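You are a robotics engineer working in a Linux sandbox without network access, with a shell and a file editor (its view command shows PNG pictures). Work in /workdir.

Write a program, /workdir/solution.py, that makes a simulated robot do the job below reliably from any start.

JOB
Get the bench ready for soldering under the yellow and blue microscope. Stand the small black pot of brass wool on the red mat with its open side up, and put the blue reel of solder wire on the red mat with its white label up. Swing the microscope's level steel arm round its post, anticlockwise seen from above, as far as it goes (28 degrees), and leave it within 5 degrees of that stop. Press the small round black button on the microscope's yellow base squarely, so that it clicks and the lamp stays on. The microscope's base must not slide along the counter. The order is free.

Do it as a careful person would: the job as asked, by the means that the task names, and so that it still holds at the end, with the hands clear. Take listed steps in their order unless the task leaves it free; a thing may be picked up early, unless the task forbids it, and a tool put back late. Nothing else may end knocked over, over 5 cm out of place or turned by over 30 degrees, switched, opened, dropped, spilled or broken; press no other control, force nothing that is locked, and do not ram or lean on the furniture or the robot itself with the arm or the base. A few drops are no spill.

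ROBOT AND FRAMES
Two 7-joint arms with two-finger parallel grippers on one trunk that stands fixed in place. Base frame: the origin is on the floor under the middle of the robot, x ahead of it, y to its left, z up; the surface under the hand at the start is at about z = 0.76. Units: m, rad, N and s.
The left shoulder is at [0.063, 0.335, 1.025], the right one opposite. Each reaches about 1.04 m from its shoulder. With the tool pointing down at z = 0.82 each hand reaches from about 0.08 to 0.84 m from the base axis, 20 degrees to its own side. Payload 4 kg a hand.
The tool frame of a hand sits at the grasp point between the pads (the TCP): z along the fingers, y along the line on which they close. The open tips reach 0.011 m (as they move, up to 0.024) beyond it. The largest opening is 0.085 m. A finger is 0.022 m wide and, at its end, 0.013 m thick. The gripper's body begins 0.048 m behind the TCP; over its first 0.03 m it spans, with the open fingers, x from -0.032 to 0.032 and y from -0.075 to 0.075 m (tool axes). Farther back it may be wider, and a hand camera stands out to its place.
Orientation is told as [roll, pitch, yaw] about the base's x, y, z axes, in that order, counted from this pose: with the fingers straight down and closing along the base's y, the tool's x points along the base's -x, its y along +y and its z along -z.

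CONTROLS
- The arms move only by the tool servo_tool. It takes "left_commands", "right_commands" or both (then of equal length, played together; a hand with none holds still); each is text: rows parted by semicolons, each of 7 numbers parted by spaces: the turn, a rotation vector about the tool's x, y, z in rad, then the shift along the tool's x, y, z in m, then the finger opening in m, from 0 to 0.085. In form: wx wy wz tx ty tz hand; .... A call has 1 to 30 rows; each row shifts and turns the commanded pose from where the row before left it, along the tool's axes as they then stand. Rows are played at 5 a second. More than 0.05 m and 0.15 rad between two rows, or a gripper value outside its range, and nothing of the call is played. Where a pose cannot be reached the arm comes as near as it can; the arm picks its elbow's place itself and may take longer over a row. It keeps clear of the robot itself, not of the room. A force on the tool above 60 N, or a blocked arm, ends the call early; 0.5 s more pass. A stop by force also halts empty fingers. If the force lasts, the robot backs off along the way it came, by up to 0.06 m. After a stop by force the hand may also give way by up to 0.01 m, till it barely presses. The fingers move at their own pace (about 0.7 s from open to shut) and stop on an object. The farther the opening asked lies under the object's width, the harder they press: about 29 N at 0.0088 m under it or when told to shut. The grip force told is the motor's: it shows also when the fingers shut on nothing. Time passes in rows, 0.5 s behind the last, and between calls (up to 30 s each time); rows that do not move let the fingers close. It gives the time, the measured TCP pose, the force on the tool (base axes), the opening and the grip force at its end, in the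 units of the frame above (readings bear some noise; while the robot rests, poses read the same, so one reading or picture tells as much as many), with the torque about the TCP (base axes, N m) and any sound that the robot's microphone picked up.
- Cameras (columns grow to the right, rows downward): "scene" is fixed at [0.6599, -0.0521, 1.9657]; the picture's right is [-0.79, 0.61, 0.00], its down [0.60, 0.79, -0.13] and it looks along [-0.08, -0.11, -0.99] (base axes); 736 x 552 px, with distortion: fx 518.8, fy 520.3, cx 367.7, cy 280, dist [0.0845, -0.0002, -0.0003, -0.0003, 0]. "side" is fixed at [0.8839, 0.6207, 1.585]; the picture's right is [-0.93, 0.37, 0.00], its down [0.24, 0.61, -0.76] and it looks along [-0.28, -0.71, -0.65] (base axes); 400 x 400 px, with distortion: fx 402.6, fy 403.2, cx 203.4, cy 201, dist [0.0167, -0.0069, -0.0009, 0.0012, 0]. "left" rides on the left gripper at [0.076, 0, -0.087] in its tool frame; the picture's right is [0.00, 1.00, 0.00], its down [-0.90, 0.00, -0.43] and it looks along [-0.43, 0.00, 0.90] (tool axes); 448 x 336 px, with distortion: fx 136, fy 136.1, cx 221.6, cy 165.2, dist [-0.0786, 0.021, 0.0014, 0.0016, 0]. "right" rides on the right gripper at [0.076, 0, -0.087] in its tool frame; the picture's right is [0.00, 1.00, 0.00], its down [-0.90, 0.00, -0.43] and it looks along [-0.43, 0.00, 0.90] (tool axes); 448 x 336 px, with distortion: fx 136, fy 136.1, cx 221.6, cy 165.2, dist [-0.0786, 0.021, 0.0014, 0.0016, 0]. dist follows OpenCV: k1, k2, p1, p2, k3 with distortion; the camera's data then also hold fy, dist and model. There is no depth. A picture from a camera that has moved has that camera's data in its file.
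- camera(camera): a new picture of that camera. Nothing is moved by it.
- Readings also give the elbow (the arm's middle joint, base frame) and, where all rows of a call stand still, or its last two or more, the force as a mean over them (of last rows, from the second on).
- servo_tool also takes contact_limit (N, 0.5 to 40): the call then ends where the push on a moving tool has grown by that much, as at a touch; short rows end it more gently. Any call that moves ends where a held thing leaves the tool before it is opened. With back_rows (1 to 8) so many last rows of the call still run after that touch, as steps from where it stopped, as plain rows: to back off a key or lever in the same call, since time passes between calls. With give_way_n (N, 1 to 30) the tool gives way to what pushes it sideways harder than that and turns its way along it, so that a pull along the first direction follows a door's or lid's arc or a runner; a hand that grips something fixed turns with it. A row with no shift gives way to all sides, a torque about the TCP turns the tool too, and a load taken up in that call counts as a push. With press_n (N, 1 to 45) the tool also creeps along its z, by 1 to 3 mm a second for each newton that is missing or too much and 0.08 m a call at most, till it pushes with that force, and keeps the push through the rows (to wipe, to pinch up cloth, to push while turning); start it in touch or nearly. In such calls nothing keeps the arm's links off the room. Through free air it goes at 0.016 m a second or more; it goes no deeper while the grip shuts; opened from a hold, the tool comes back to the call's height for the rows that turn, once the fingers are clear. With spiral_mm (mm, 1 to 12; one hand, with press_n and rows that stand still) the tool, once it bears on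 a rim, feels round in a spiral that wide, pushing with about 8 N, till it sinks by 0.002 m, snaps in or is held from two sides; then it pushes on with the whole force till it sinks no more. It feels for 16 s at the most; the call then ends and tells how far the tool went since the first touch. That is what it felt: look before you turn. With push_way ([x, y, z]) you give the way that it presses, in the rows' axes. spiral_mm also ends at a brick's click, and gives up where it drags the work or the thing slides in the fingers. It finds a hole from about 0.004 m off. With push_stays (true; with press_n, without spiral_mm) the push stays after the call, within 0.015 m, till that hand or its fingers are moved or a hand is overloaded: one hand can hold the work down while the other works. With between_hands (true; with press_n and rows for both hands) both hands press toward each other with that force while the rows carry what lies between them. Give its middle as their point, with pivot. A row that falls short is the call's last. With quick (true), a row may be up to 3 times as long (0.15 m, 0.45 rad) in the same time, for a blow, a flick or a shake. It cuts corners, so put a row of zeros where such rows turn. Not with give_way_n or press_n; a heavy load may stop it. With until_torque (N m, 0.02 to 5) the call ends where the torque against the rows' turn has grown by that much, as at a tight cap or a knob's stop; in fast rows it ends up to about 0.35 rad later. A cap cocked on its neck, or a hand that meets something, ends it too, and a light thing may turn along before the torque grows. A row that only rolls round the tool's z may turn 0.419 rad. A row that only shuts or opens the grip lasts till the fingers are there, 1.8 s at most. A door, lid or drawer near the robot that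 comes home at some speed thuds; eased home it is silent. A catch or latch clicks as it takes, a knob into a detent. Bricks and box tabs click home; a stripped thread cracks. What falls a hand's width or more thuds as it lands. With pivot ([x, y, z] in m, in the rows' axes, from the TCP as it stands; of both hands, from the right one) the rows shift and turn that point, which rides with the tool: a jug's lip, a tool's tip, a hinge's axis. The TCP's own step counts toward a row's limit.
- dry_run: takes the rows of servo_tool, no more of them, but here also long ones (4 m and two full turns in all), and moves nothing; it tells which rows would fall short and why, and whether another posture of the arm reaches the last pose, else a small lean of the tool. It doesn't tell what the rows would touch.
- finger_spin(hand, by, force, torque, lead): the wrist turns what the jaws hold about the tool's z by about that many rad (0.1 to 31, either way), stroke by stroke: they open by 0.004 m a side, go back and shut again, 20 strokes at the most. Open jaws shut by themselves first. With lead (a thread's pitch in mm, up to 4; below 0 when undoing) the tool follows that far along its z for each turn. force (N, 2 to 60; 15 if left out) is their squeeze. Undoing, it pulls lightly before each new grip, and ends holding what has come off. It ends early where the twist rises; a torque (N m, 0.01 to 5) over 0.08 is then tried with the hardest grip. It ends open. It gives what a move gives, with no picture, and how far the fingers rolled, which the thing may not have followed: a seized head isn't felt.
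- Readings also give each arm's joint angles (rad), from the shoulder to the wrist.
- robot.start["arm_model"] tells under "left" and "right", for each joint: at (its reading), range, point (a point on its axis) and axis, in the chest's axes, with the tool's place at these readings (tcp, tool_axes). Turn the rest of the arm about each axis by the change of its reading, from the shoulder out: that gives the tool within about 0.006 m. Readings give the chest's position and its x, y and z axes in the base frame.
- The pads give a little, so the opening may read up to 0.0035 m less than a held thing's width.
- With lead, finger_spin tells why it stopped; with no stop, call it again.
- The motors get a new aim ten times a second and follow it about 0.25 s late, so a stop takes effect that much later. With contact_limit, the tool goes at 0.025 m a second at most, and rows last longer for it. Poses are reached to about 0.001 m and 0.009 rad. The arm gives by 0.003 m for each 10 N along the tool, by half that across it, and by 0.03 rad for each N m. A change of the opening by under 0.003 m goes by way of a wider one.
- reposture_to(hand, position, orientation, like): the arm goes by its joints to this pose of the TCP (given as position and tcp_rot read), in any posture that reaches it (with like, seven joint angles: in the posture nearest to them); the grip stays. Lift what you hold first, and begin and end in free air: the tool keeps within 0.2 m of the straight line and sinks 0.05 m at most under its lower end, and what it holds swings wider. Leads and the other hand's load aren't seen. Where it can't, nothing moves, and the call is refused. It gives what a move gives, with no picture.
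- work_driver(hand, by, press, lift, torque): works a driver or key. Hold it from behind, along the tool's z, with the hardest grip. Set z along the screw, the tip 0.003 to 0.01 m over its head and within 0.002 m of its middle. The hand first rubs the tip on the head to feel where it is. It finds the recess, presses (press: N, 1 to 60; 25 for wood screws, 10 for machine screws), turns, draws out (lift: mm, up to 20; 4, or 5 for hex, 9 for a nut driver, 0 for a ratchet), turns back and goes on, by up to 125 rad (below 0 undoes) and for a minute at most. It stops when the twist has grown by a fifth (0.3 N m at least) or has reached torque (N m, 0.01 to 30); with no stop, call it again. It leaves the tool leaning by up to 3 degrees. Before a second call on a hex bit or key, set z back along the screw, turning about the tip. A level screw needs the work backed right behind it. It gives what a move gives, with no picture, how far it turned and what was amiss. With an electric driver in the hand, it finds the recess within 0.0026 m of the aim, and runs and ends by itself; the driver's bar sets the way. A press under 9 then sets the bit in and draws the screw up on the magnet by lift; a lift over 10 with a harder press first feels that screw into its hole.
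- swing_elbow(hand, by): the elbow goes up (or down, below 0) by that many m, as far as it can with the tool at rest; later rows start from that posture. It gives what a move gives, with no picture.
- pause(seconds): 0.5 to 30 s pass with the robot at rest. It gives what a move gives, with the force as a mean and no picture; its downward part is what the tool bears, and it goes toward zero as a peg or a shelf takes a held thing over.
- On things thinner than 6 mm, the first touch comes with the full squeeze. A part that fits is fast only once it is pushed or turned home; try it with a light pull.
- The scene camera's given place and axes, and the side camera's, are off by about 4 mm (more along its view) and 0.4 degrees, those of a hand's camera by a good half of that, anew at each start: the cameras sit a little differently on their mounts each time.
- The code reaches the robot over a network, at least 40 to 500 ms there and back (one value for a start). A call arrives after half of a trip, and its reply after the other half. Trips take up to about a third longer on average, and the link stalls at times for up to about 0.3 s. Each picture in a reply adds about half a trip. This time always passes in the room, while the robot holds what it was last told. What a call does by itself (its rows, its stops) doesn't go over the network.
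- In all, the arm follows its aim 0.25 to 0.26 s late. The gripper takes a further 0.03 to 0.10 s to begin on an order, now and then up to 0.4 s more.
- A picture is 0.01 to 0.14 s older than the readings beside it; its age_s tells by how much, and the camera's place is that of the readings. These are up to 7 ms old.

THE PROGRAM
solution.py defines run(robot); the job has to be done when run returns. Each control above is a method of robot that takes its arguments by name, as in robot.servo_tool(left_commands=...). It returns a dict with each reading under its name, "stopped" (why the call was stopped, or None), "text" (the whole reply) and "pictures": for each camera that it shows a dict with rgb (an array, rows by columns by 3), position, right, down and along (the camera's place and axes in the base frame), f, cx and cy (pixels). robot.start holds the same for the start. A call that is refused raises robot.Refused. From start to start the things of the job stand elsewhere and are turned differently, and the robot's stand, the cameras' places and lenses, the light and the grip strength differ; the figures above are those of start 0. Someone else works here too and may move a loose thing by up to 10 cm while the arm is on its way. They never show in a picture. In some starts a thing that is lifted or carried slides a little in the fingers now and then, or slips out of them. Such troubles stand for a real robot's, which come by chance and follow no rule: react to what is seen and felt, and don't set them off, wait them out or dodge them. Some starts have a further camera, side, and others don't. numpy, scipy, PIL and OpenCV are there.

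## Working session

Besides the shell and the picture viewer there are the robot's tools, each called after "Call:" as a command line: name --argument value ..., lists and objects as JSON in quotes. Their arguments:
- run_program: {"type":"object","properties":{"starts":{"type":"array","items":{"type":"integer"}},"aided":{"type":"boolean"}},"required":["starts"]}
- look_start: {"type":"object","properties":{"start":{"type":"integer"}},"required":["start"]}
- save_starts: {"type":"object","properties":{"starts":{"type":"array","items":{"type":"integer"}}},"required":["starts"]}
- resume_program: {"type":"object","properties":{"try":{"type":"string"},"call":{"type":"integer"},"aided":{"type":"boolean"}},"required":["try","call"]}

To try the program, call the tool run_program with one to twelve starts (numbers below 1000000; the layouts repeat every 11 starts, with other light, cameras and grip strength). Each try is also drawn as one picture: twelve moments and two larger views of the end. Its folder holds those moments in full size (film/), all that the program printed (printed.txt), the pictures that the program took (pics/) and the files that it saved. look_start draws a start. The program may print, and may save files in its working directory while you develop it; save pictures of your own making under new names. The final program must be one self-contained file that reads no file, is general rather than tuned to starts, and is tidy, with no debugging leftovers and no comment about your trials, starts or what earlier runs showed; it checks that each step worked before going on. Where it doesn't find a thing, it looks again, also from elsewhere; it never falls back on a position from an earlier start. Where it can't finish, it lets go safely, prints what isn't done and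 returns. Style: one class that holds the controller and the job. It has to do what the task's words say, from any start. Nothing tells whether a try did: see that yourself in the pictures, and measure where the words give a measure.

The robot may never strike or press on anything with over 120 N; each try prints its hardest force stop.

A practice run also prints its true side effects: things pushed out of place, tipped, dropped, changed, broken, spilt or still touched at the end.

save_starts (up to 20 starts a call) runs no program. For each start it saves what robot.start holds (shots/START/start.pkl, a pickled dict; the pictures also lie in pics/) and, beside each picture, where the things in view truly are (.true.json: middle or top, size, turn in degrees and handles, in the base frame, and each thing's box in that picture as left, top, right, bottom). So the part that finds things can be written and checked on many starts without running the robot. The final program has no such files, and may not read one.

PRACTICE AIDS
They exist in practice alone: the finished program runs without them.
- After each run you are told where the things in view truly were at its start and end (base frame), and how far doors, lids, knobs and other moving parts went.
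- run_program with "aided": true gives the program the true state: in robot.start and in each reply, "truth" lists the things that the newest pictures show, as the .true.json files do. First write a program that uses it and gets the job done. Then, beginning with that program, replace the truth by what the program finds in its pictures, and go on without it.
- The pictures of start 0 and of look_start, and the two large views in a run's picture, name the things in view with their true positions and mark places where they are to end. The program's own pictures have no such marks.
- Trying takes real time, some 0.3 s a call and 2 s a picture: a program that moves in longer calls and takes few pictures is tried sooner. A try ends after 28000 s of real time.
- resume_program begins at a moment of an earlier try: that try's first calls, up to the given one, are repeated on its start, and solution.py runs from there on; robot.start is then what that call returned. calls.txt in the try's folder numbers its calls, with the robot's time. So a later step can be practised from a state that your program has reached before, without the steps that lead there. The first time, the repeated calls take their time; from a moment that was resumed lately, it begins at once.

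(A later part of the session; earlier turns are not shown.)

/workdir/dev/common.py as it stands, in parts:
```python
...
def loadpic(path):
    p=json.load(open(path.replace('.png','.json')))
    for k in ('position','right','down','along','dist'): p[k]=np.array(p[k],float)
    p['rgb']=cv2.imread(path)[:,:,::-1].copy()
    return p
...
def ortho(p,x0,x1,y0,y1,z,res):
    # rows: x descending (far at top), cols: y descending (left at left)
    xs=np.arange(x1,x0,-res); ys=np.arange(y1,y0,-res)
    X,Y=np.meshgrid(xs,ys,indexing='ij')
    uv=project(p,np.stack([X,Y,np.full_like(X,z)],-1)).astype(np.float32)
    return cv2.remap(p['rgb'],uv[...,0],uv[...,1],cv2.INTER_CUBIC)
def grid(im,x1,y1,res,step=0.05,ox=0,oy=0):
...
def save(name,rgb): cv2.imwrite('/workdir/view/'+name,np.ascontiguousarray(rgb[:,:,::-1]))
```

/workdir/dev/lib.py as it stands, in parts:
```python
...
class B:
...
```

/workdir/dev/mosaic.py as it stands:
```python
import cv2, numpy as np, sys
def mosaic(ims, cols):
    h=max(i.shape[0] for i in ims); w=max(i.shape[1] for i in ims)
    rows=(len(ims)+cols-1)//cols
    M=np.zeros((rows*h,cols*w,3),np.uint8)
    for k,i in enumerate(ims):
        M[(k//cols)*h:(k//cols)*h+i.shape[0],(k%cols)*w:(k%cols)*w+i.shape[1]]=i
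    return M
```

Call:
run_program --starts '[0]' --aided true

```text
start 0: the program ran to its end; ended at 78 s after 80 calls; force stops 0; side effects: none; picture: runs/005_start0/film.png
truly, at the start (base frame, m): brass wool pot middle [0.432, -0.174, 0.774], turned 128.0 degrees; red silicone mat middle [0.887, 0.064, 0.764], turned 90.0 degrees; solder reel middle [0.261, -0.11, 0.771], turned 28.0 degrees; microscope arm middle [0.724, -0.173, 1.021], turned to 0.0 degrees (shut 0.0, open 28.0); microscope lamp key middle [0.59, -0.175, 0.783], slid to -0.0 (shut 0.0, open 0.002); microscope stand middle [0.65, -0.235, 0.93], turned 90.0 degrees; stock bottle cap middle [0.52, -0.485, 0.894], turned 90.0 degrees; brass wool middle [0.432, -0.174, 0.779], slid to -0.0 (shut 0.0, open 0.011); white parts tray middle [0.535, 0.09, 0.766], turned 90.0 degrees; blue precision screwdriver middle [0.565, -0.025, 0.763], turned 178.0 degrees; holder's sprung jaw middle [0.635, 0.089, 0.776], slid to 0.0027 (shut 0.0, open 0.036); gold precision screwdriver middle [0.565, -0.047, 0.763], turned -180.0 degrees; navy donor board middle [0.635, 0.061, 0.769], turned 90.0 degrees; green scrap tray middle [0.535, 0.2, 0.766], turned 90.0 degrees; alcohol stock bottle middle [0.52, -0.485, 0.829], turned 90.0 degrees; board holder middle [0.635, 0.08, 0.769], turned 90.0 degrees
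truly, at the end (base frame, m): brass wool pot middle [0.432, -0.174, 0.774], turned 128.0 degrees; red silicone mat middle [0.887, 0.064, 0.764], turned 90.0 degrees; solder reel middle [0.261, -0.11, 0.771], turned 28.0 degrees; microscope arm middle [0.664, -0.127, 1.021], turned to 27.5 degrees (shut 0.0, open 28.0); microscope lamp key middle [0.59, -0.175, 0.783], slid to -0.0 (shut 0.0, open 0.002); microscope stand middle [0.65, -0.234, 0.93], turned 90.0 degrees; focus knob middle [0.744, -0.027, 1.022], turned to -0.0 degrees (shut 0.0, open 300.0); microscope head middle [0.743, 0.049, 0.986], slid to -0.0 (shut 0.0, open 0.04); board brush middle [0.67, -0.055, 0.765], turned 94.0 degrees; green precision screwdriver middle [0.565, -0.069, 0.763], turned -178.0 degrees; gold precision screwdriver middle [0.565, -0.047, 0.763], turned -180.0 degrees; blue precision screwdriver middle [0.565, -0.025, 0.763], turned 178.0 degrees; flex cable packet middle [0.801, -0.079, 0.764], turned 93.0 degrees; navy donor board middle [0.635, 0.061, 0.769], turned 90.0 degrees; brass wool middle [0.432, -0.174, 0.779], slid to -0.0 (shut 0.0, open 0.011); holder's sprung jaw middle [0.635, 0.089, 0.776], slid to 0.0027 (shut 0.0, open 0.036)
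truly, parts that move: microscope arm turns from 0 (shut) to 28 (open) degrees: 0 at the start, 0 to 28 on the way, 27.5 at the end; microscope lamp key slides from 0 (shut) to 2 (open) mm: -0 at the start, -0 to 1.5 on the way, -0 at the end; brass wool slides from 0 (shut) to 11 (open) mm: -0 at the start, -0 to -0 on the way, -0 at the end; holder's sprung jaw slides from 0 (shut) to 36 (open) mm: 2.7 at the start, 2.7 to 2.7 on the way, 2.7 at the end; focus knob turns from 0 (shut) to 300 (open) degrees: -0 at the start, -0 to -0 on the way, -0 at the end; microscope head slides from 0 (shut) to 40 (open) mm: -0 at the start, -0 to -0 on the way, -0 at the end
1059, 1.0238] [0.007, 0.696, -1.922] F [-0.1, 0.1, 0.4] T [0.02, 0.03, 0.01] w 0.0507 0.6 q [-0.391, 0.775, -0.918, 1.312, 0.035, 0.855, 0.974] stop None []
   a 69.39999999999999 Ft 0.12879011841436752 []
go t 69.7 right [0.6607, -0.1057, 1.0253] [-0.001, 0.7, -1.928] F [0.4, -0.3, 0.3] T [0.03, 0.0, 0.05] w 0.0504 0.2 q [-0.391, 0.777, -0.92, 1.304, 0.031, 0.864, 0.972] stop None []
   a 69.69999999999999 Ft -0.47923626931673585 []
go t 70.4 right [0.6596, -0.1057, 1.0236] [-0.002, 0.7, -1.92] F [2.1, 0.7, -0.4] T [-0.01, -0.1, -0.07] w 0.0508 0.2 q [-0.394, 0.782, -0.923, 1.306, 0.031, 0.866, 0.983] stop None []
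   a 69.99999999999999 Ft -1.7339404033224393 []
go t 71.2 right [0.6593, -0.1058, 1.0237] [-0.003, 0.7, -1.92] F [-0.5, 0.5, -0.5] T [-0.01, -0.02, 0.01] w 0.0506 0.2 q [-0.394, 0.782, -0.923, 1.306, 0.031, 0.866, 0.981] stop None []
   a 70.29999999999998 Ft 0.6392829016175601 []
go t 71.9 right [0.6591, -0.1046, 1.0242] [0.003, 0.698, -1.904] F [0.6, -1.7, 0.4] T [0.08, 0.09, 0.09] w 0.0508 1.2 q [-0.391, 0.784, -0.925, 1.3, 0.035, 0.873, 0.99] stop None []
   a 70.59999999999998 Ft -1.1306075189708567 []
go t 72.7 right [0.6587, -0.105, 1.0242] [0.007, 0.7, -1.904] F [4.6, -1.6, -0.8] T [-0.06, 0.01, -0.06] w 0.0512 1.8 q [-0.394, 0.78, -0.927, 1.306, 0.035, 0.867, 0.99] stop None []
   a 70.89999999999998 Ft -4.8703136342912074 []
go t 73.7 right [0.6582, -0.1052, 1.0239] [0.002, 0.698, -1.904] F [9.4, -0.7, -0.8] T [0.01, -0.02, -0.08] w 0.0521 3.9 q [-0.394, 0.782, -0.927, 1.302, 0.033, 0.874, 0.991] stop None []
   a 71.19999999999997 Ft -9.124089031748902 []
go t 74.6 right [0.6579, -0.1055, 1.0238] [0.004, 0.698, -1.889] F [12.5, -0.3, -0.5] T [0.03, -0.01, -0.11] w 0.0524 6.0 q [-0.396, 0.789, -0.932, 1.295, 0.035, 0.887, 1.005] stop None []
   a 71.49999999999997 Ft -11.949237086999018 []
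go t 75.6 right [0.6566, -0.1051, 1.0243] [-0.004, 0.694, -1.901] F [16.6, -0.3, -2.9] T [-0.03, 0.02, -0.14] w 0.0526 6.6 q [-0.393, 0.784, -0.929, 1.297, 0.033, 0.888, 0.995] stop None []
   a 71.79999999999997 Ft -15.8632365308629 []
   clear (np.float64(0.01861312523877281), 'rod')
go t 76.5 right [0.6615, -0.1065, 1.0241] [-0.011, 0.696, -1.974] F [-0.4, 0.7, 0.2] T [0.0, 0.03, 0.0] w 0.0503 0.0 q [-0.387, 0.761, -0.902, 1.325, 0.024, 0.836, 0.937] stop None []
go t 77.7 right [0.6558, -0.1403, 1.1179] [0.002, 0.696, -1.985] F [-0.6, 0.7, -0.8] T [0.04, 0.02, -0.01] w 0.0503 0.0 q [-0.442, 0.661, -0.93, 1.164, -0.017, 1.07, 0.916] stop None []
```

```bash
cd /workdir; cut -c1-210 runs/005_start0/printed.txt | head -150; ls runs/005_start0/pics/*.png
```

```text
go t 4.8 left [0.2488, 0.5189, 1.1498] [0.0, 0.0, 0.0] F [-0.3, -0.2, -0.3] T [0.0, 0.01, 0.01] w 0.0852 0.0 q [1.075, -0.637, 0.935, 1.653, 0.524, 1.861, 3.056] stop None []
go t 6.7 right [0.4367, -0.1408, 1.0585] [-0.003, 0.002, -0.438] F [0.3, 0.2, 0.7] T [0.04, -0.03, 0.02] w 0.0853 0.0 q [-0.227, 0.468, -1.082, 1.468, 0.412, 1.456, 1.845] stop None []
   clear (np.float64(0.14245076067076062), 'post')
go t 8.5 right [0.4634, -0.1391, 0.8816] [-0.002, 0.002, -0.436] F [-0.5, 0.5, -0.4] T [0.02, -0.03, -0.02] w 0.0853 0.0 q [-0.124, 0.698, -0.902, 1.733, 0.628, 1.03, 1.698] stop None []
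   clear (np.float64(0.10201228676558632), 'collar')
go t 9.7 right [0.5489, -0.1496, 0.8381] [0.002, 0.0, -0.434] F [0.0, -0.1, -0.6] T [-0.03, -0.04, -0.02] w 0.0853 0.1 q [-0.108, 0.888, -0.845, 1.511, 0.721, 1.072, 1.799] stop None []
   clear (np.float64(0.06073329485541367), 'collar')
go t 10.8 right [0.589, -0.1751, 0.8333] [0.004, -0.004, -0.436] F [0.6, -0.6, 0.0] T [-0.02, 0.03, 0.02] w 0.0853 0.0 q [-0.14, 0.942, -0.833, 1.396, 0.728, 1.115, 1.902] stop None []
   clear (np.float64(0.02140379125146111), 'post')
go t 12.1 right [0.5907, -0.1744, 0.8155] [-0.004, 0.003, -0.437] F [0.7, -0.6, -0.6] T [0.03, 0.02, 0.01] w 0.0 21.9 q [-0.127, 0.974, -0.815, 1.391, 0.74, 1.098, 1.899] stop None []
go t 12.9 right [0.59, -0.1754, 0.8179] [0.004, -0.007, -0.436] F [-0.1, 0.0, 0.4] T [0.01, -0.02, 0.02] w 0.0 21.0 q [-0.133, 0.962, -0.815, 1.41, 0.745, 1.082, 1.89] stop None []
   clear (np.float64(0.020857704989889893), 'post')
press t 14.3 right [0.5913, -0.175, 0.8172] [0.004, -0.007, -0.435] F [-1.0, 0.6, 0.1] T [-0.02, -0.01, -0.01] w 0.0 21.4 q [-0.131, 0.965, -0.815, 1.405, 0.745, 1.086, 1.892] stop None []
[] [('left_mean force', [-0.49, -0.26, -0.05]), ('right_mean force', [-0.09, -0.19, 0.02])]
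press t 15.5 right [0.5914, -0.1749, 0.8163] [0.004, -0.007, -0.435] F [-0.4, -0.5, 0.0] T [0.04, -0.01, -0.02] w 0.0 21.5 q [-0.131, 0.967, -0.813, 1.405, 0.747, 1.082, 1.892] stop None []
[] [('left_mean force', [-0.02, -0.23, 0.21]), ('right_mean force', [-0.04, -0.29, -0.02])]
press t 16.7 right [0.5914, -0.1749, 0.8164] [0.003, -0.007, -0.437] F [0.3, 0.4, 0.4] T [0.05, -0.01, 0.02] w 0.0 21.2 q [-0.131, 0.967, -0.813, 1.405, 0.747, 1.082, 1.892] stop None []
[] [('left_mean force', [0.06, -0.16, 0.0]), ('right_mean force', [0.16, 0.1, 0.05])]
press t 17.8 right [0.5916, -0.1749, 0.815] [0.003, -0.007, -0.435] F [-0.2, 0.0, 0.1] T [0.0, 0.01, 0.02] w 0.0 21.3 q [-0.131, 0.969, -0.812, 1.405, 0.747, 1.08, 1.892] stop None []
[] [('left_mean force', [-0.18, -0.25, -0.15]), ('right_mean force', [0.15, -0.34, 0.09])]
press t 19.0 right [0.5915, -0.175, 0.8139] [0.003, -0.007, -0.435] F [0.2, -0.1, 0.1] T [-0.03, 0.0, -0.02] w 0.0 21.4 q [-0.129, 0.97, -0.812, 1.407, 0.749, 1.079, 1.89] stop None []
[] [('left_mean force', [-0.18, -0.13, -0.35]), ('right_mean force', [0.16, -0.2, 0.03])]
press t 20.1 right [0.5915, -0.1749, 0.8129] [0.003, -0.007, -0.435] F [0.2, 0.1, 0.1] T [0.02, 0.02, 0.04] w 0.0 21.5 q [-0.129, 0.97, -0.81, 1.407, 0.75, 1.077, 1.89] stop None []
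[] [('left_mean force', [0.05, -0.18, 0.22]), ('right_mean force', [0.05, -0.02, -0.19])]
press t 21.3 right [0.5914, -0.1748, 0.8119] [0.003, -0.007, -0.435] F [-0.4, -0.1, 0.1] T [-0.02, -0.02, 0.0] w 0.0 21.4 q [-0.129, 0.972, -0.81, 1.408, 0.75, 1.075, 1.888] stop None []
[] [('left_mean force', [-0.02, 0.25, -0.06]), ('right_mean force', [0.35, 0.08, 0.09])]
press t 22.4 right [0.5909, -0.1757, 0.8121] [0.003, -0.007, -0.436] F [0.6, -0.5, -0.4] T [0.03, 0.0, -0.04] w 0.0 21.5 q [-0.131, 0.97, -0.81, 1.412, 0.75, 1.073, 1.888] stop None []
[] [('left_mean force', [-0.15, -0.13, 0.1]), ('right_mean force', [-0.42, -0.12, -0.02])]
press t 23.6 right [0.5911, -0.1756, 0.8106] [0.003, -0.007, -0.436] F [0.3, 0.1, -0.7] T [0.0, 0.0, -0.01] w 0.0 21.7 q [-0.131, 0.972, -0.808, 1.412, 0.752, 1.072, 1.888] stop None []
[] [('left_mean force', [0.15, 0.14, -0.36]), ('right_mean force', [0.03, -0.01, 0.38])]
press t 24.8 right [0.5914, -0.1753, 0.8094] [0.003, -0.007, -0.435] F [-1.0, -0.6, -0.5] T [-0.01, 0.0, -0.01] w 0.0 21.4 q [-0.129, 0.976, -0.806, 1.412, 0.754, 1.068, 1.887] stop None []
[] [('left_mean force', [-0.12, 0.15, -0.29]), ('right_mean force', [-0.1, -0.02, -0.02])]
press t 25.9 right [0.5914, -0.1753, 0.8085] [0.003, -0.007, -0.435] F [0.5, 0.2, -1.0] T [0.03, 0.01, -0.02] w 0.0 21.2 q [-0.129, 0.976, -0.806, 1.412, 0.754, 1.066, 1.887] stop None []
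[] [('left_mean force', [-0.1, -0.1, -0.08]), ('right_mean force', [-0.1, -0.03, 0.23])]
press t 27.1 right [0.5927, -0.175, 0.8078] [0.003, -0.007, -0.435] F [0.8, 0.5, 1.0] T [0.01, 0.01, 0.03] w 0.0 20.0 q [-0.127, 0.979, -0.805, 1.407, 0.754, 1.068, 1.888] stop None []
[] [('left_mean force', [0.0, -0.27, 0.0]), ('right_mean force', [-0.08, 0.06, 1.17])]
press t 28.2 right [0.5928, -0.1753, 0.8071] [0.003, -0.007, -0.435] F [1.5, 0.1, 1.2] T [0.03, -0.03, 0.0] w 0.0 19.3 q [-0.127, 0.981, -0.805, 1.407, 0.756, 1.068, 1.888] stop None []
['heard: click, click'] [('left_mean force', [-0.24, -0.2, -0.25]), ('right_mean force', [-0.11, 0.05, 1.25])]
press t 29.5 right [0.5917, -0.1747, 0.8069] [0.003, -0.007, -0.435] F [-0.3, -1.1, 0.3] T [-0.05, 0.03, 0.04] w 0.0 19.0 q [-0.126, 0.979, -0.805, 1.41, 0.756, 1.065, 1.885] stop None []
[] [('left_mean force', [0.01, 0.04, -0.04]), ('right_mean force', [0.46, -0.51, 1.4])]
press t 30.6 right [0.5917, -0.1746, 0.8068] [0.003, -0.007, -0.435] F [-0.1, -0.6, 3.7] T [0.04, -0.01, 0.04] w 0.0 19.1 q [-0.126, 0.981, -0.805, 1.41, 0.756, 1.065, 1.887] stop None []
[] [('left_mean force', [0.12, 0.1, 0.07]), ('right_mean force', [-0.12, -0.78, 4.08])]
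press t 31.8 right [0.5917, -0.1746, 0.8067] [0.003, -0.007, -0.435] F [-1.2, -1.8, 6.1] T [-0.02, 0.08, 0.0] w 0.0 19.2 q [-0.126, 0.981, -0.803, 1.41, 0.756, 1.065, 1.885] stop None []
[] [('left_mean force', [-0.11, 0.16, -0.02]), ('right_mean force', [-0.86, -0.96, 5.6])]
t: 31.8
left_position: [0.2486, 0.5189, 1.1498]
left_tcp_rot: [0.0, 0.0, 0.0]
left_wrist_force: [0.0, -0.5, 0.3]
left_mean force: [-0.11, 0.16, -0.02]
left_ft_torque: [0.02, 0.01, 0.01]
left_gripper_width: 0.0852
left_finger_force: 0.1
left_joint angles: [1.075, -0.637, 0.935, 1.653, 0.524, 1.861, 3.056]
left_elbow: [-0.0507, 0.5506, 1.3656]
right_position: [0.5917, -0.1746, 0.8067]
right_tcp_rot: [0.003, -0.007, -0.435]
right_wrist_force: [-1.2, -1.8, 6.1]
right_mean force: [-0.86, -0.96, 5.6]
right_ft_torque: [-0.02, 0.08, 0.0]
right_gripper_width: 0.0
right_finger_force: 19.2
right_joint angles: [-0.126, 0.981, -0.803, 1.41, 0.756, 1.065, 1.885]
right_elbow: [0.4007, -0.3833, 1.2655]
right joints allow a turn about the tool's z of: [6.109, -1.396]
chest position: [-0.0001, 0.0, 1.0249]
chest axes: [[1.0, 0.0, 0.0001], [0.0, 1.0, 0.0], [-0.0001, 0.0, 1.0]]
go t 32.6 right [0.5875, -0.1783, 0.8302] [0.0, 0.007, -0.438] F [0.3, -0.6, -0.1] T [0.0, 0.04, 0.01] w 0.0 21.4 q [-0.143, 0.946, -0.826, 1.398, 0.721, 1.117, 1.911] stop None []
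t: 32.6
left_position: [0.2489, 0.5189, 1.1497]
left_tcp_rot: [0.0, 0.0, 0.0]
left_wrist_force: [0.6, 0.2, 0.7]
left_ft_torque: [0.01, 0.01, 0.01]
left_gripper_width: 0.0852
left_finger_force: 0.1
left_joint angles: [1.075, -0.637, 0.935, 1.653, 0.524, 1.861, 3.056]
left_elbow: [-0.0507, 0.5506, 1.3656]
right_position: [0.5875, -0.1783, 0.8302]
right_tcp_rot: [0.0, 0.007, -0.438]
right_wrist_force: [0.3, -0.6, -0.1]
right_ft_torque: [0.0, 0.04, 0.01]
right_gripper_width: 0.0
right_finger_force: 21.4
right_joint angles: [-0.143, 0.946, -0.826, 1.398, 0.721, 1.117, 1.911]
right_elbow: [0.3938, -0.385, 1.2752]
right joints allow a turn about the tool's z of: [6.109, -1.396]
chest position: [0.0001, 0.0, 1.0249]
chest axes: [[1.0, 0.0, -0.0001], [0.0, 1.0, 0.0], [0.0001, 0.0, 1.0]]
go t 34.2 right [0.4623, -0.1382, 0.882] [-0.002, -0.005, -0.436] F [0.2, -0.2, 0.0] T [-0.01, 0.0, -0.03] w 0.0 21.3 q [-0.12, 0.693, -0.902, 1.738, 0.634, 1.026, 1.691] stop None []
go t 36.5 right [0.4215, -0.1714, 1.179] [0.004, 0.004, -0.435] F [-0.2, -0.6, 0.0] T [-0.01, 0.01, 0.05] w 0.0604 0.0 q [-0.295, 0.368, -1.126, 1.178, 0.335, 1.784, 1.979] stop None []
   clear (np.float64(0.20895612886671977), 'post')
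go t 39.0 right [0.4507, -0.1673, 1.1787] [0.0, -0.173, -1.573] F [0.0, 0.8, 0.7] T [-0.07, -0.02, -0.01] w 0.0604 0.1 q [0.086, 0.419, -0.756, 1.021, 0.426, 1.911, 0.878] stop None []
   clear (np.float64(0.1545311669943285), 'post')
go t 41.7 right [0.5475, -0.1713, 1.1792] [0.0, 0.608, -2.473] F [0.3, 0.1, -0.2] T [0.03, -0.03, 0.04] w 0.0604 0.0 q [-0.469, 0.14, -0.707, 1.496, -0.199, 0.997, 0.524] stop None []
   clear (np.float64(0.09734830971963597), 'post')
go t 43.3 right [0.7091, -0.1794, 1.1094] [0.0, 0.695, -2.475] F [0.2, 0.4, -0.6] T [0.0, -0.07, -0.05] w 0.0604 0.0 q [-0.302, 0.527, -0.618, 1.278, -0.033, 0.796, 0.529] stop None []
   clear (np.float64(0.04477031952166043), 'post')
go t 46.0 right [0.741, -0.1664, 1.0253] [0.002, 0.698, -2.476] F [-0.8, -0.6, 0.4] T [-0.04, 0.0, 0.02] w 0.0503 0.1 q [-0.243, 0.658, -0.576, 1.339, 0.005, 0.604, 0.538] stop None []
   clear (np.float64(0.01945497260198202), 'rod')
go t 48.0 right [0.7341, -0.1571, 1.0246] [0.001, 0.698, -2.443] F [0.0, -0.2, -0.4] T [0.01, 0.02, -0.02] w 0.0503 0.1 q [-0.246, 0.658, -0.597, 1.349, 0.003, 0.606, 0.562] stop None []
   a 40.2 Ft -0.15275920572692844 []
go t 49.4 right [0.7286, -0.1525, 1.0247] [0.003, 0.7, -2.403] F [0.5, 0.3, -0.1] T [0.01, 0.03, -0.04] w 0.0503 0.0 q [-0.264, 0.663, -0.625, 1.353, 0.0, 0.616, 0.6] stop None []
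   a 42.2 Ft -0.11361891577547009 []
go t 50.5 right [0.7258, -0.1468, 1.0236] [-0.005, 0.698, -2.374] F [0.1, -1.4, 0.2] T [-0.05, -0.05, -0.12] w 0.0507 0.8 q [-0.274, 0.677, -0.649, 1.34, -0.003, 0.637, 0.634] stop None []
   a 44.2 Ft -1.0733913609961323 []
go t 51.7 right [0.7215, -0.1451, 1.0236] [0.004, 0.698, -2.332] F [0.4, -2.0, 0.4] T [-0.04, -0.09, -0.07] w 0.0507 0.4 q [-0.29, 0.684, -0.674, 1.34, -0.005, 0.651, 0.672] stop None []
   a 46.2 Ft -1.6729904389801584 []
go t 53.1 right [0.7161, -0.1386, 1.0231] [-0.007, 0.696, -2.3] F [1.2, -1.1, -0.2] T [0.01, 0.0, 0.0] w 0.0507 1.0 q [-0.312, 0.703, -0.731, 1.333, 0.035, 0.672, 0.668] stop None []
   a 48.2 Ft -1.6277569168938324 []
go t 54.2 right [0.713, -0.1359, 1.0251] [0.0, 0.702, -2.267] F [2.7, 0.2, -2.3] T [0.0, 0.01, -0.06] w 0.0507 0.5 q [-0.325, 0.707, -0.752, 1.335, 0.033, 0.679, 0.698] stop None []
   a 50.2 Ft -1.9463435738055221 []
go t 55.6 right [0.706, -0.1312, 1.0248] [0.003, 0.694, -2.225] F [-0.1, -0.1, 0.2] T [-0.05, -0.07, -0.04] w 0.0507 0.5 q [-0.33, 0.712, -0.77, 1.33, 0.037, 0.703, 0.728] stop None []
   a 52.2 Ft 0.0177247958722714 []
go t 56.8 right [0.7024, -0.1273, 1.0227] [0.004, 0.702, -2.197] F [1.7, 0.4, -2.2] T [-0.03, 0.02, -0.04] w 0.0507 0.6 q [-0.342, 0.721, -0.789, 1.339, 0.033, 0.702, 0.756] stop None []
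   a 54.2 Ft -1.1448254222869692 []
go t 57.9 right [0.6982, -0.1252, 1.0246] [0.004, 0.701, -2.159] F [1.5, 0.6, -2.0] T [-0.02, -0.05, -0.06] w 0.0507 0.0 q [-0.353, 0.73, -0.812, 1.328, 0.031, 0.728, 0.791] stop None []
   a 56.2 Ft -0.9126993346113097 []
go t 59.3 right [0.6917, -0.1207, 1.0249] [-0.002, 0.695, -2.129] F [1.2, -0.5, 0.3] T [0.02, 0.03, 0.04] w 0.0507 0.4 q [-0.354, 0.735, -0.826, 1.321, 0.031, 0.754, 0.812] stop None []
   a 58.2 Ft -1.2833491293325754 []
go t 60.4 right [0.6874, -0.1189, 1.0221] [0.002, 0.696, -2.084] F [-0.1, 0.6, 1.0] T [0.02, 0.11, 0.06] w 0.0507 1.0 q [-0.365, 0.75, -0.846, 1.318, 0.033, 0.773, 0.852] stop None []
   a 60.2 Ft 0.384960921953426 []
go t 61.8 right [0.6809, -0.1143, 1.0255] [-0.001, 0.7, -2.058] F [0.4, -2.1, 1.3] T [-0.03, -0.03, -0.07] w 0.0507 1.1 q [-0.372, 0.75, -0.864, 1.319, 0.03, 0.789, 0.873] stop None []
   a 62.2 Ft -1.3332443347998053 []
go t 63.0 right [0.6774, -0.1129, 1.0229] [0.002, 0.7, -2.019] F [1.5, -1.3, 0.3] T [-0.05, 0.04, 0.0] w 0.0507 1.0 q [-0.379, 0.764, -0.88, 1.312, 0.031, 0.806, 0.906] stop None []
   a 64.2 Ft -1.916278586287316 []
go t 64.3 right [0.669, -0.1105, 1.0242] [-0.003, 0.698, -1.988] F [2.5, 1.3, -2.0] T [0.0, 0.01, -0.08] w 0.0507 0.4 q [-0.386, 0.764, -0.895, 1.314, 0.03, 0.827, 0.929] stop None []
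   a 66.2 Ft -1.7627902843664551 []
go t 65.5 right [0.6662, -0.1082, 1.0232] [-0.001, 0.7, -1.953] F [0.8, -1.0, -0.1] T [-0.03, 0.01, -0.06] w 0.0507 0.8 q [-0.387, 0.778, -0.909, 1.304, 0.031, 0.848, 0.958] stop None []
   a 68.2 Ft -1.1141564970549656 []
go t 66.4 right [0.6634, -0.1068, 1.0243] [-0.002, 0.7, -1.946] F [3.1, 1.2, -3.3] T [-0.09, -0.02, -0.11] w 0.0507 0.0 q [-0.389, 0.775, -0.913, 1.307, 0.031, 0.852, 0.96] stop None []
   a 68.5 Ft -2.4444929886751194 []
go t 67.2 right [0.6634, -0.107, 1.0246] [-0.002, 0.7, -1.946] F [-0.4, -0.7, 0.5] T [-0.05, -0.05, -0.06] w 0.0506 0.0 q [-0.391, 0.775, -0.913, 1.307, 0.031, 0.852, 0.96] stop None []
   a 68.8 Ft 0.11979232142874019 []
go t 68.0 right [0.6636, -0.1067, 1.0234] [-0.003, 0.691, -1.939] F [2.3, 0.4, -1.3] T [0.01, -0.02, 0.03] w 0.0507 0.4 q [-0.382, 0.778, -0.908, 1.297, 0.037, 0.866, 0.962] stop None []
   a 69.1 Ft -2.005975091210517 []
go t 68.9 right [0.6605, -0.1059, 1.0238] [0.007, 0.696, -1.922] F [-0.1, 0.1, 0.4] T [0.02, 0.03, 0.01] w 0.0507 0.6 q [-0.391, 0.775, -0.918, 1.312, 0.035, 0.855, 0.974] stop None []
   a 69.39999999999999 Ft 0.12879011841436752 []
go t 69.7 right [0.6607, -0.1057, 1.0253] [-0.001, 0.7, -1.928] F [0.4, -0.3, 0.3] T [0.03, 0.0, 0.05] w 0.0504 0.2 q [-0.391, 0.777, -0.92, 1.304, 0.031, 0.864, 0.972] stop None []
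   a 69.69999999999999 Ft -0.47923626931673585 []
go t 70.4 right [0.6596, -0.1057, 1.0236] [-0.002, 0.7, -1.92] F [2.1, 0.7, -0.4] T [-0.01, -0.1, -0.07] w 0.0508 0.2 q [-0.394, 0.782, -0.923, 1.306, 0.031, 0.866, 0.983] stop None []
   a 69.99999999999999 Ft -1.7339404033224393 []
go t 71.2 right [0.6593, -0.1058, 1.0237] [-0.003, 0.7, -1.92] F [-0.5, 0.5, -0.5] T [-0.01, -0.02, 0.01] w 0.0506 0.2 q [-0.394, 0.782, -0.923, 1.306, 0.031, 0.866, 0.981] stop None []
   a 70.29999999999998 Ft 0.6392829016175601 []
go t 71.9 right [0.6591, -0.1046, 1.0242] [0.003, 0.698, -1.904] F [0.6, -1.7, 0.4] T [0.08, 0.09, 0.09] w 0.0508 1.2 q [-0.391, 0.784, -0.925, 1.3, 0.035, 0.873, 0.99] stop None []
   a 70.59999999999998 Ft -1.1306075189708567 []
go t 72.7 right [0.6587, -0.105, 1.0242] [0.007, 0.7, -1.904] F [4.6, -1.6, -0.8] T [-0.06, 0.01, -0.06] w 0.0512 1.8 q [-0.394, 0.78, -0.927, 1.306, 0.035, 0.867, 0.99] stop None []
   a 70.89999999999998 Ft -4.8703136342912074 []
go t 73.7 right [0.6582, -0.1052, 1.0239] [0.002, 0.698, -1.904] F [9.4, -0.7, -0.8] T [0.01, -0.02, -0.08] w 0.0521 3.9 q [-0.394, 0.782, -0.927, 1.302, 0.033, 0.874, 0.991] stop None []
   a 71.19999999999997 Ft -9.124089031748902 []
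go t 74.6 right [0.6579, -0.1055, 1.0238] [0.004, 0.698, -1.889] F [12.5, -0.3, -0.5] T [0.03, -0.01, -0.11] w 0.0524 6.0 q [-0.396, 0.789, -0.932, 1.295, 0.035, 0.887, 1.005] stop None []
   a 71.49999999999997 Ft -11.949237086999018 []
runs/005_start0/pics/000_left.png
runs/005_start0/pics/000_right.png
runs/005_start0/pics/000_scene.png
runs/005_start0/pics/000_side.png
runs/005_start0/pics/004_right.png
runs/005_start0/pics/006_right.png
runs/005_start0/pics/008_right.png
runs/005_start0/pics/010_right.png
runs/005_start0/pics/014_right.png
runs/005_start0/pics/015_scene.png
runs/005_start0/pics/016_side.png
runs/005_start0/pics/037_right.png
runs/005_start0/pics/038_scene.png
runs/005_start0/pics/039_side.png
runs/005_start0/pics/041_right.png
runs/005_start0/pics/046_right.png
runs/005_start0/pics/048_right.png
runs/005_start0/pics/051_right.png
runs/005_start0/pics/052_scene.png
runs/005_start0/pics/053_side.png
runs/005_start0/pics/086_right.png
runs/005_start0/pics/087_scene.png
runs/005_start0/pics/090_right.png
runs/005_start0/pics/091_scene.png
runs/005_start0/pics/092_side.png
```

```bash
cd /workdir/dev; cat > pics.py <<'E'
import sys
from common import *
run=sys.argv[1]; cols=int(sys.argv[2]); sc=float(sys.argv[3]); ims=[]
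names=sys.argv[4:]
if len(names)==1 and not names[0][0].isdigit(): names=[os.path.basename(f)[:-4] for f in sorted(glob.glob(glob.glob(f'/workdir/runs/{run}*')[0]+f'/pics/*_{names[0]}.png'))]
for n in names:
    f=glob.glob(f'/workdir/runs/{run}*/pics/{n}*.png')[0]
    im=cv2.resize(cv2.imread(f)[:,:,::-1],None,fx=sc,fy=sc,interpolation=cv2.INTER_CUBIC).copy()
    cv2.putText(im,os.path.basename(f)[:-4],(4,16),0,0.55,(255,255,0),2); ims.append(im)
save('a.png',mosaic(ims,cols))
E
python3 pics.py 005 3 1.2 004 006 008 010 014 037 041 046 048 051 086 090; cp ../view/a.png ../view/b.png; python3 pics.py 005 2 1 015 038 016 039 091 092
```

```text
(no output)
```

View /workdir/view/b.png

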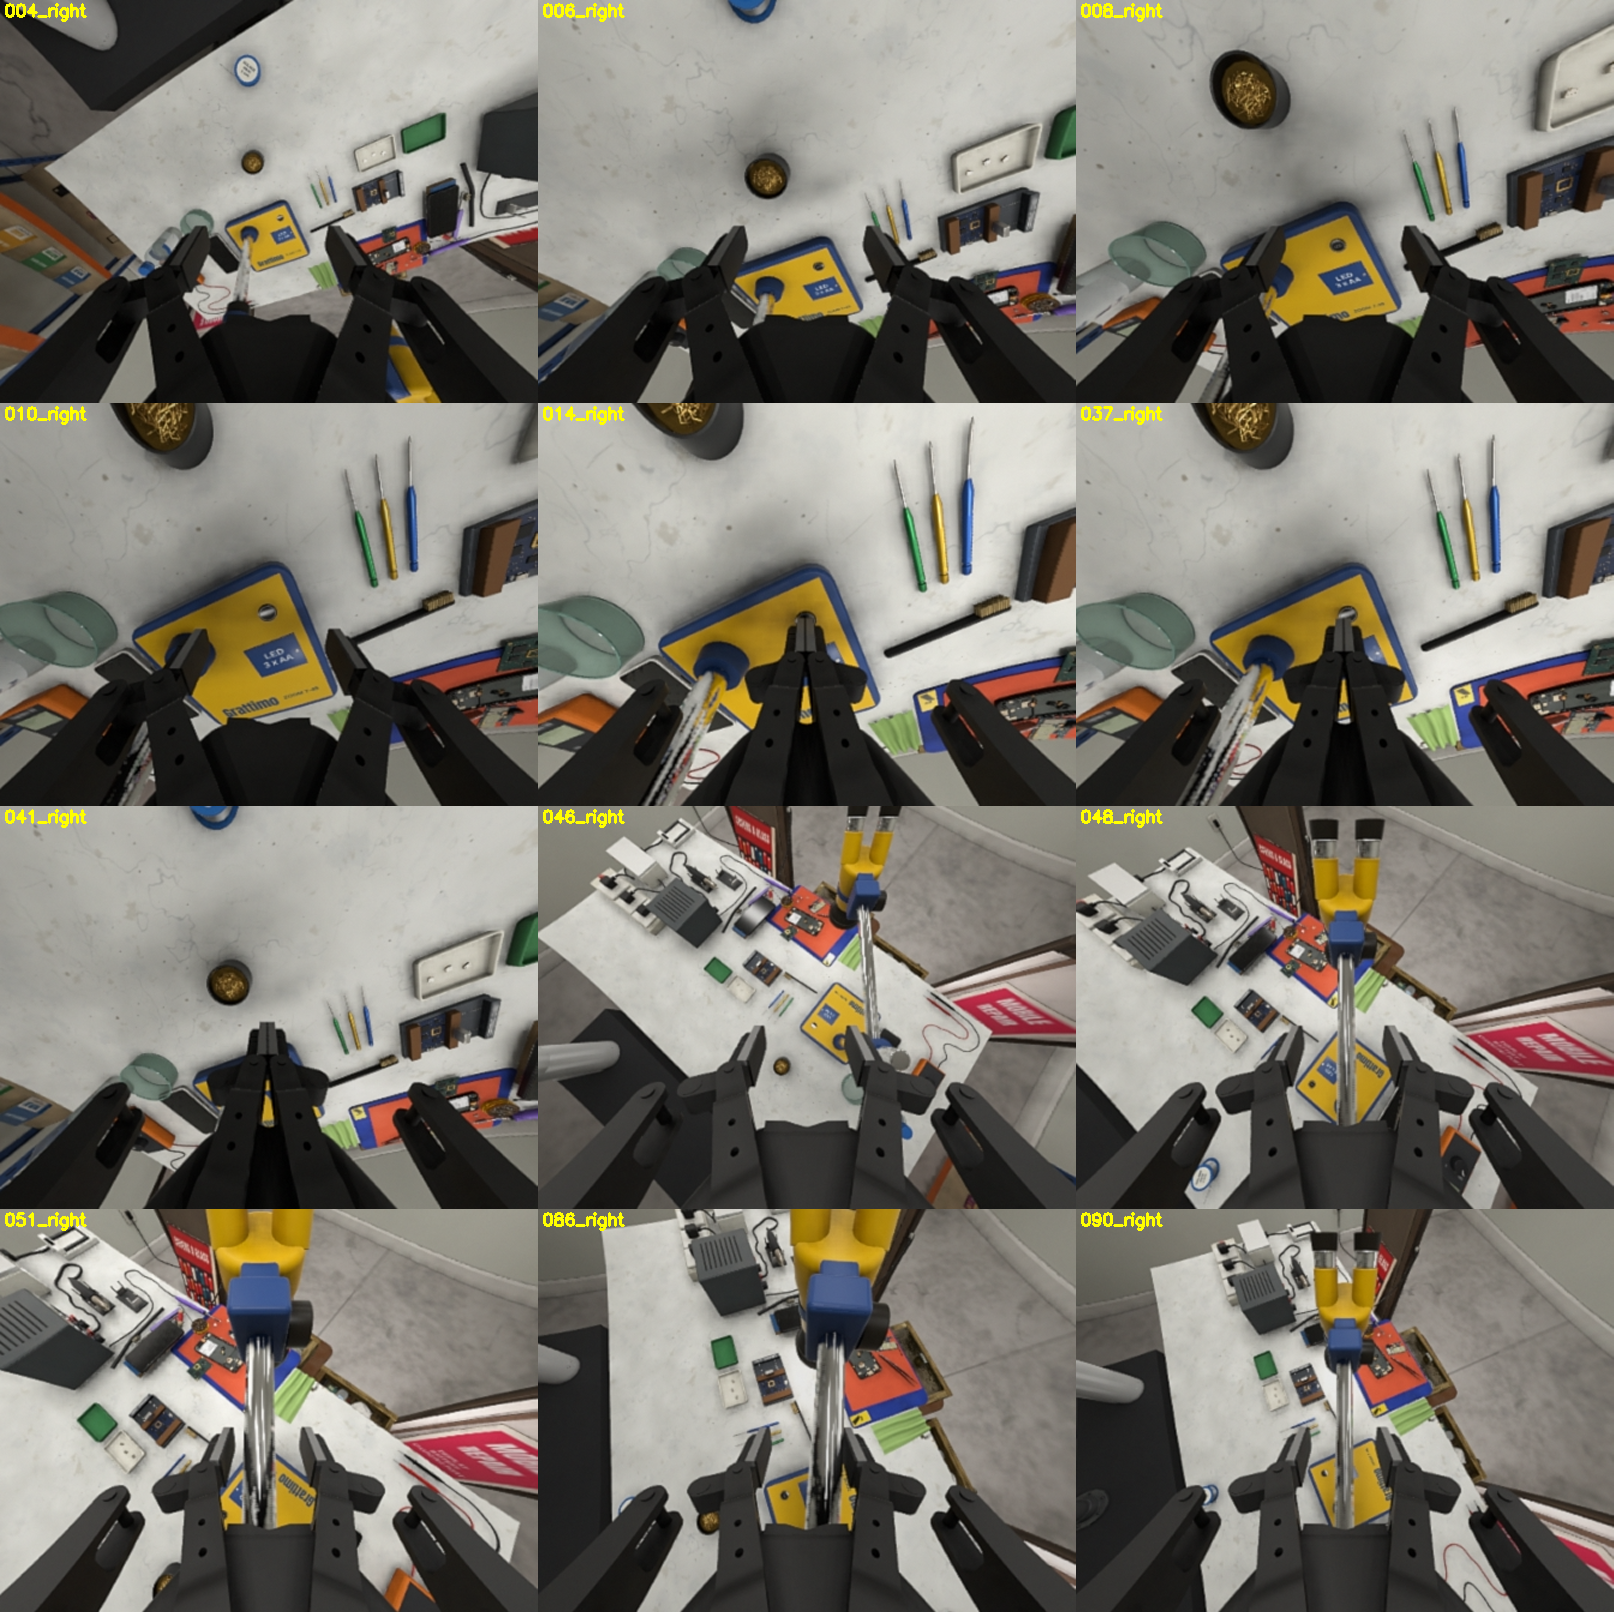

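View /workdir/view/a.png

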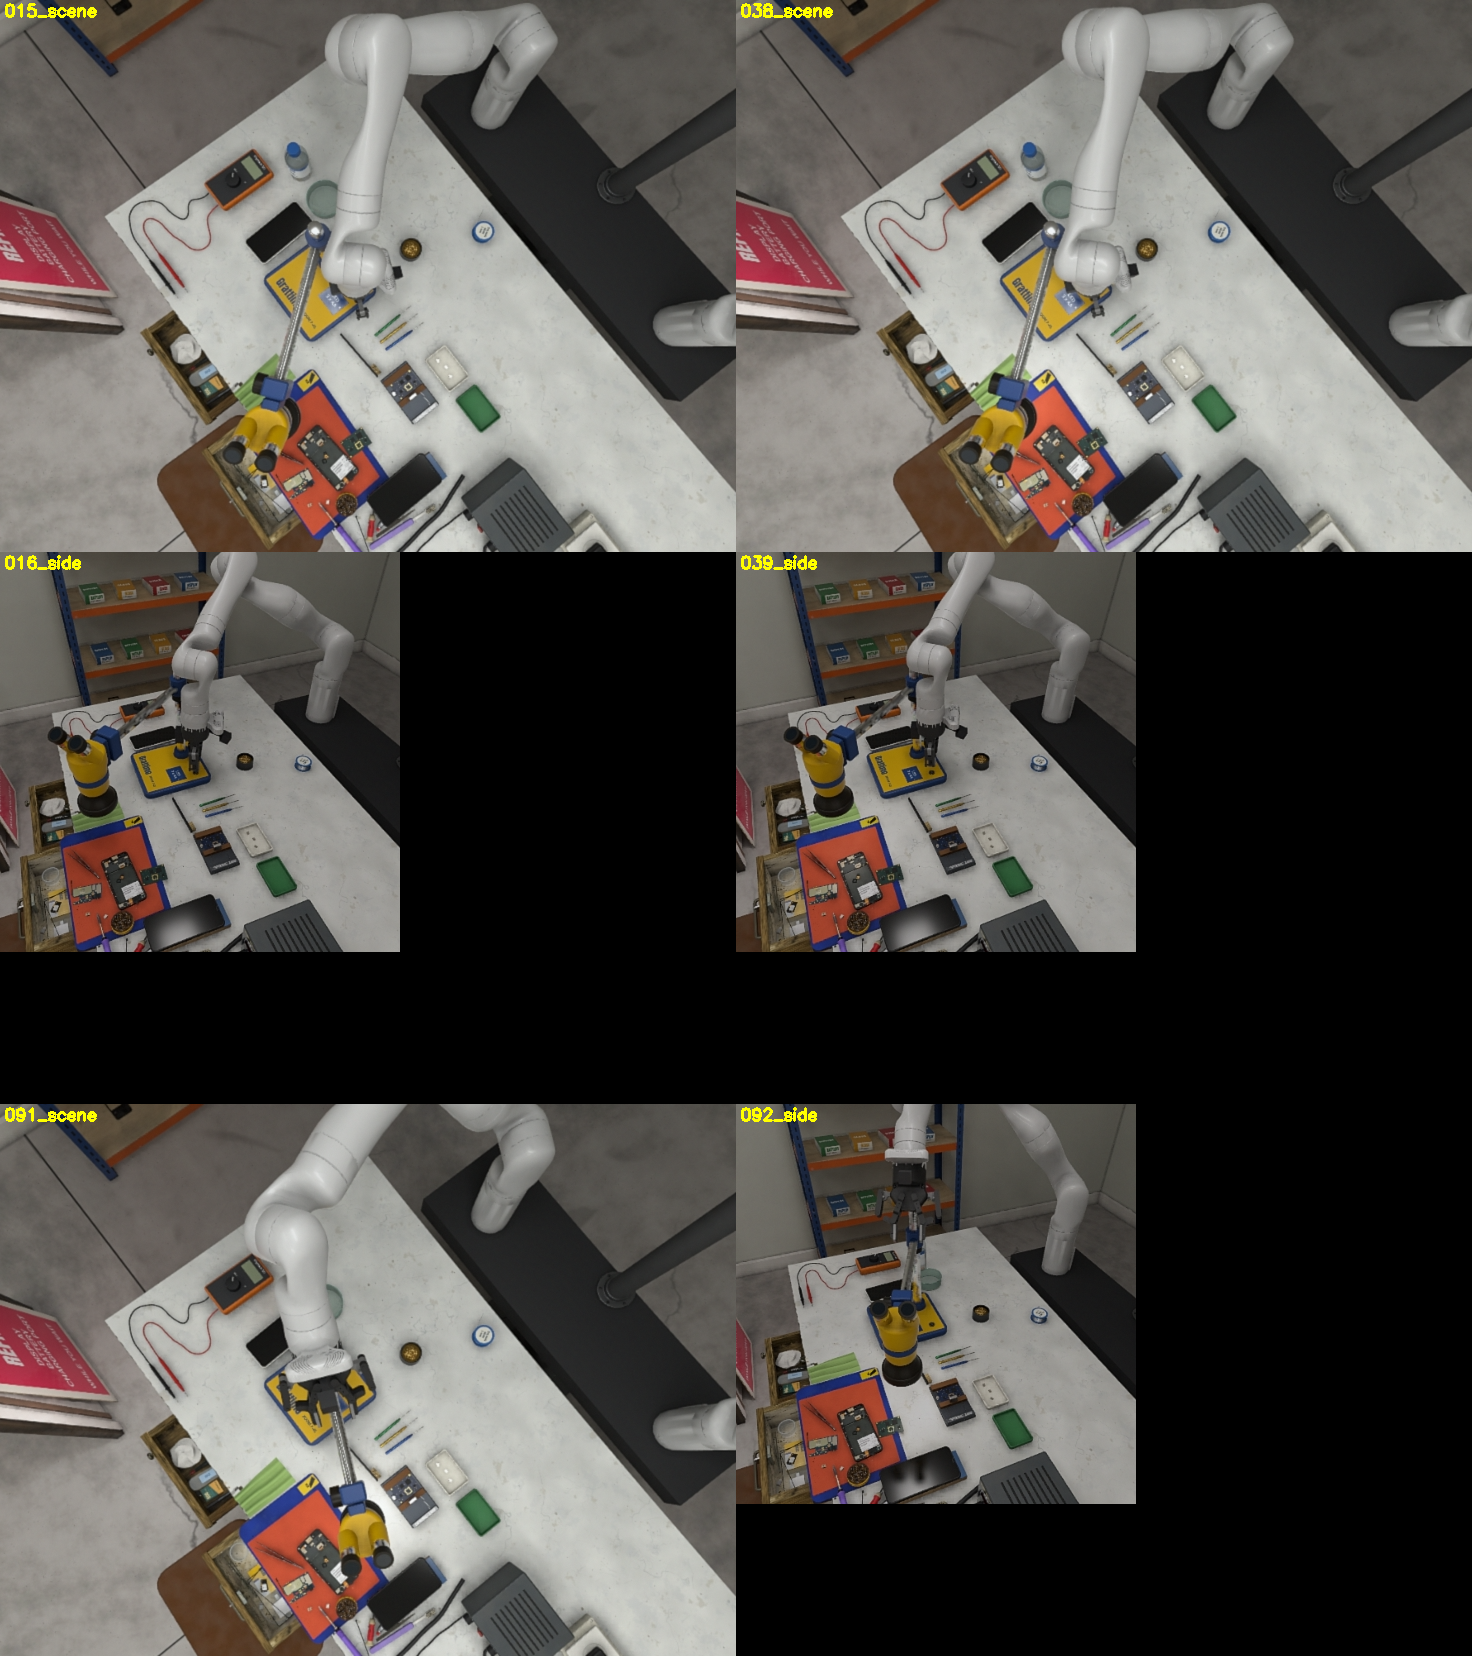

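```bash
cd /workdir/dev; python3 -c "
from common import *
r='/workdir/runs/005_start0/pics/'
ims=[]
for a,b in (('015_scene','038_scene'),('016_side','039_side')):
    A=ortho(loadpic(r+a+'.png'),0.6,1.05,-0.3,0.25,0.765,0.001); B=ortho(loadpic(r+b+'.png'),0.6,1.05,-0.3,0.25,0.765,0.001)
    ratio=cv2.GaussianBlur(B.astype(np.float32)+5,(0,0),3)/cv2.GaussianBlur(A.astype(np.float32)+5,(0,0),3)
    print(np.percentile(ratio,[1,50,90,99]))
    ims+=[A,B,np.clip(128+(ratio-1)*300,0,255).astype(np.uint8)]
save('a.png',mosaic(ims,3))
ims=[]
for n in ('008','010','006'):
  p=loadpic(r+n+'_right.png')
  ims.append(grid(ortho(p,0.53,0.77,-0.35,-0.12,0.782,0.0004),0.77,-0.12,0.0004,0.02,0.6,-0.27))
for n in ('000',):
  p=loadpic(r+n+'_right.png')
  ims.append(grid(ortho(p,0.53,0.77,-0.35,-0.12,0.782,0.0004),0.77,-0.12,0.0004,0.02,0.6,-0.27))
save('b.png',mosaic(ims,2))
"
```

```text
[0.9658468  1.02487546 1.13021178 1.37326128]
[0.97615638 1.02932245 1.26239493 1.64215029]
```

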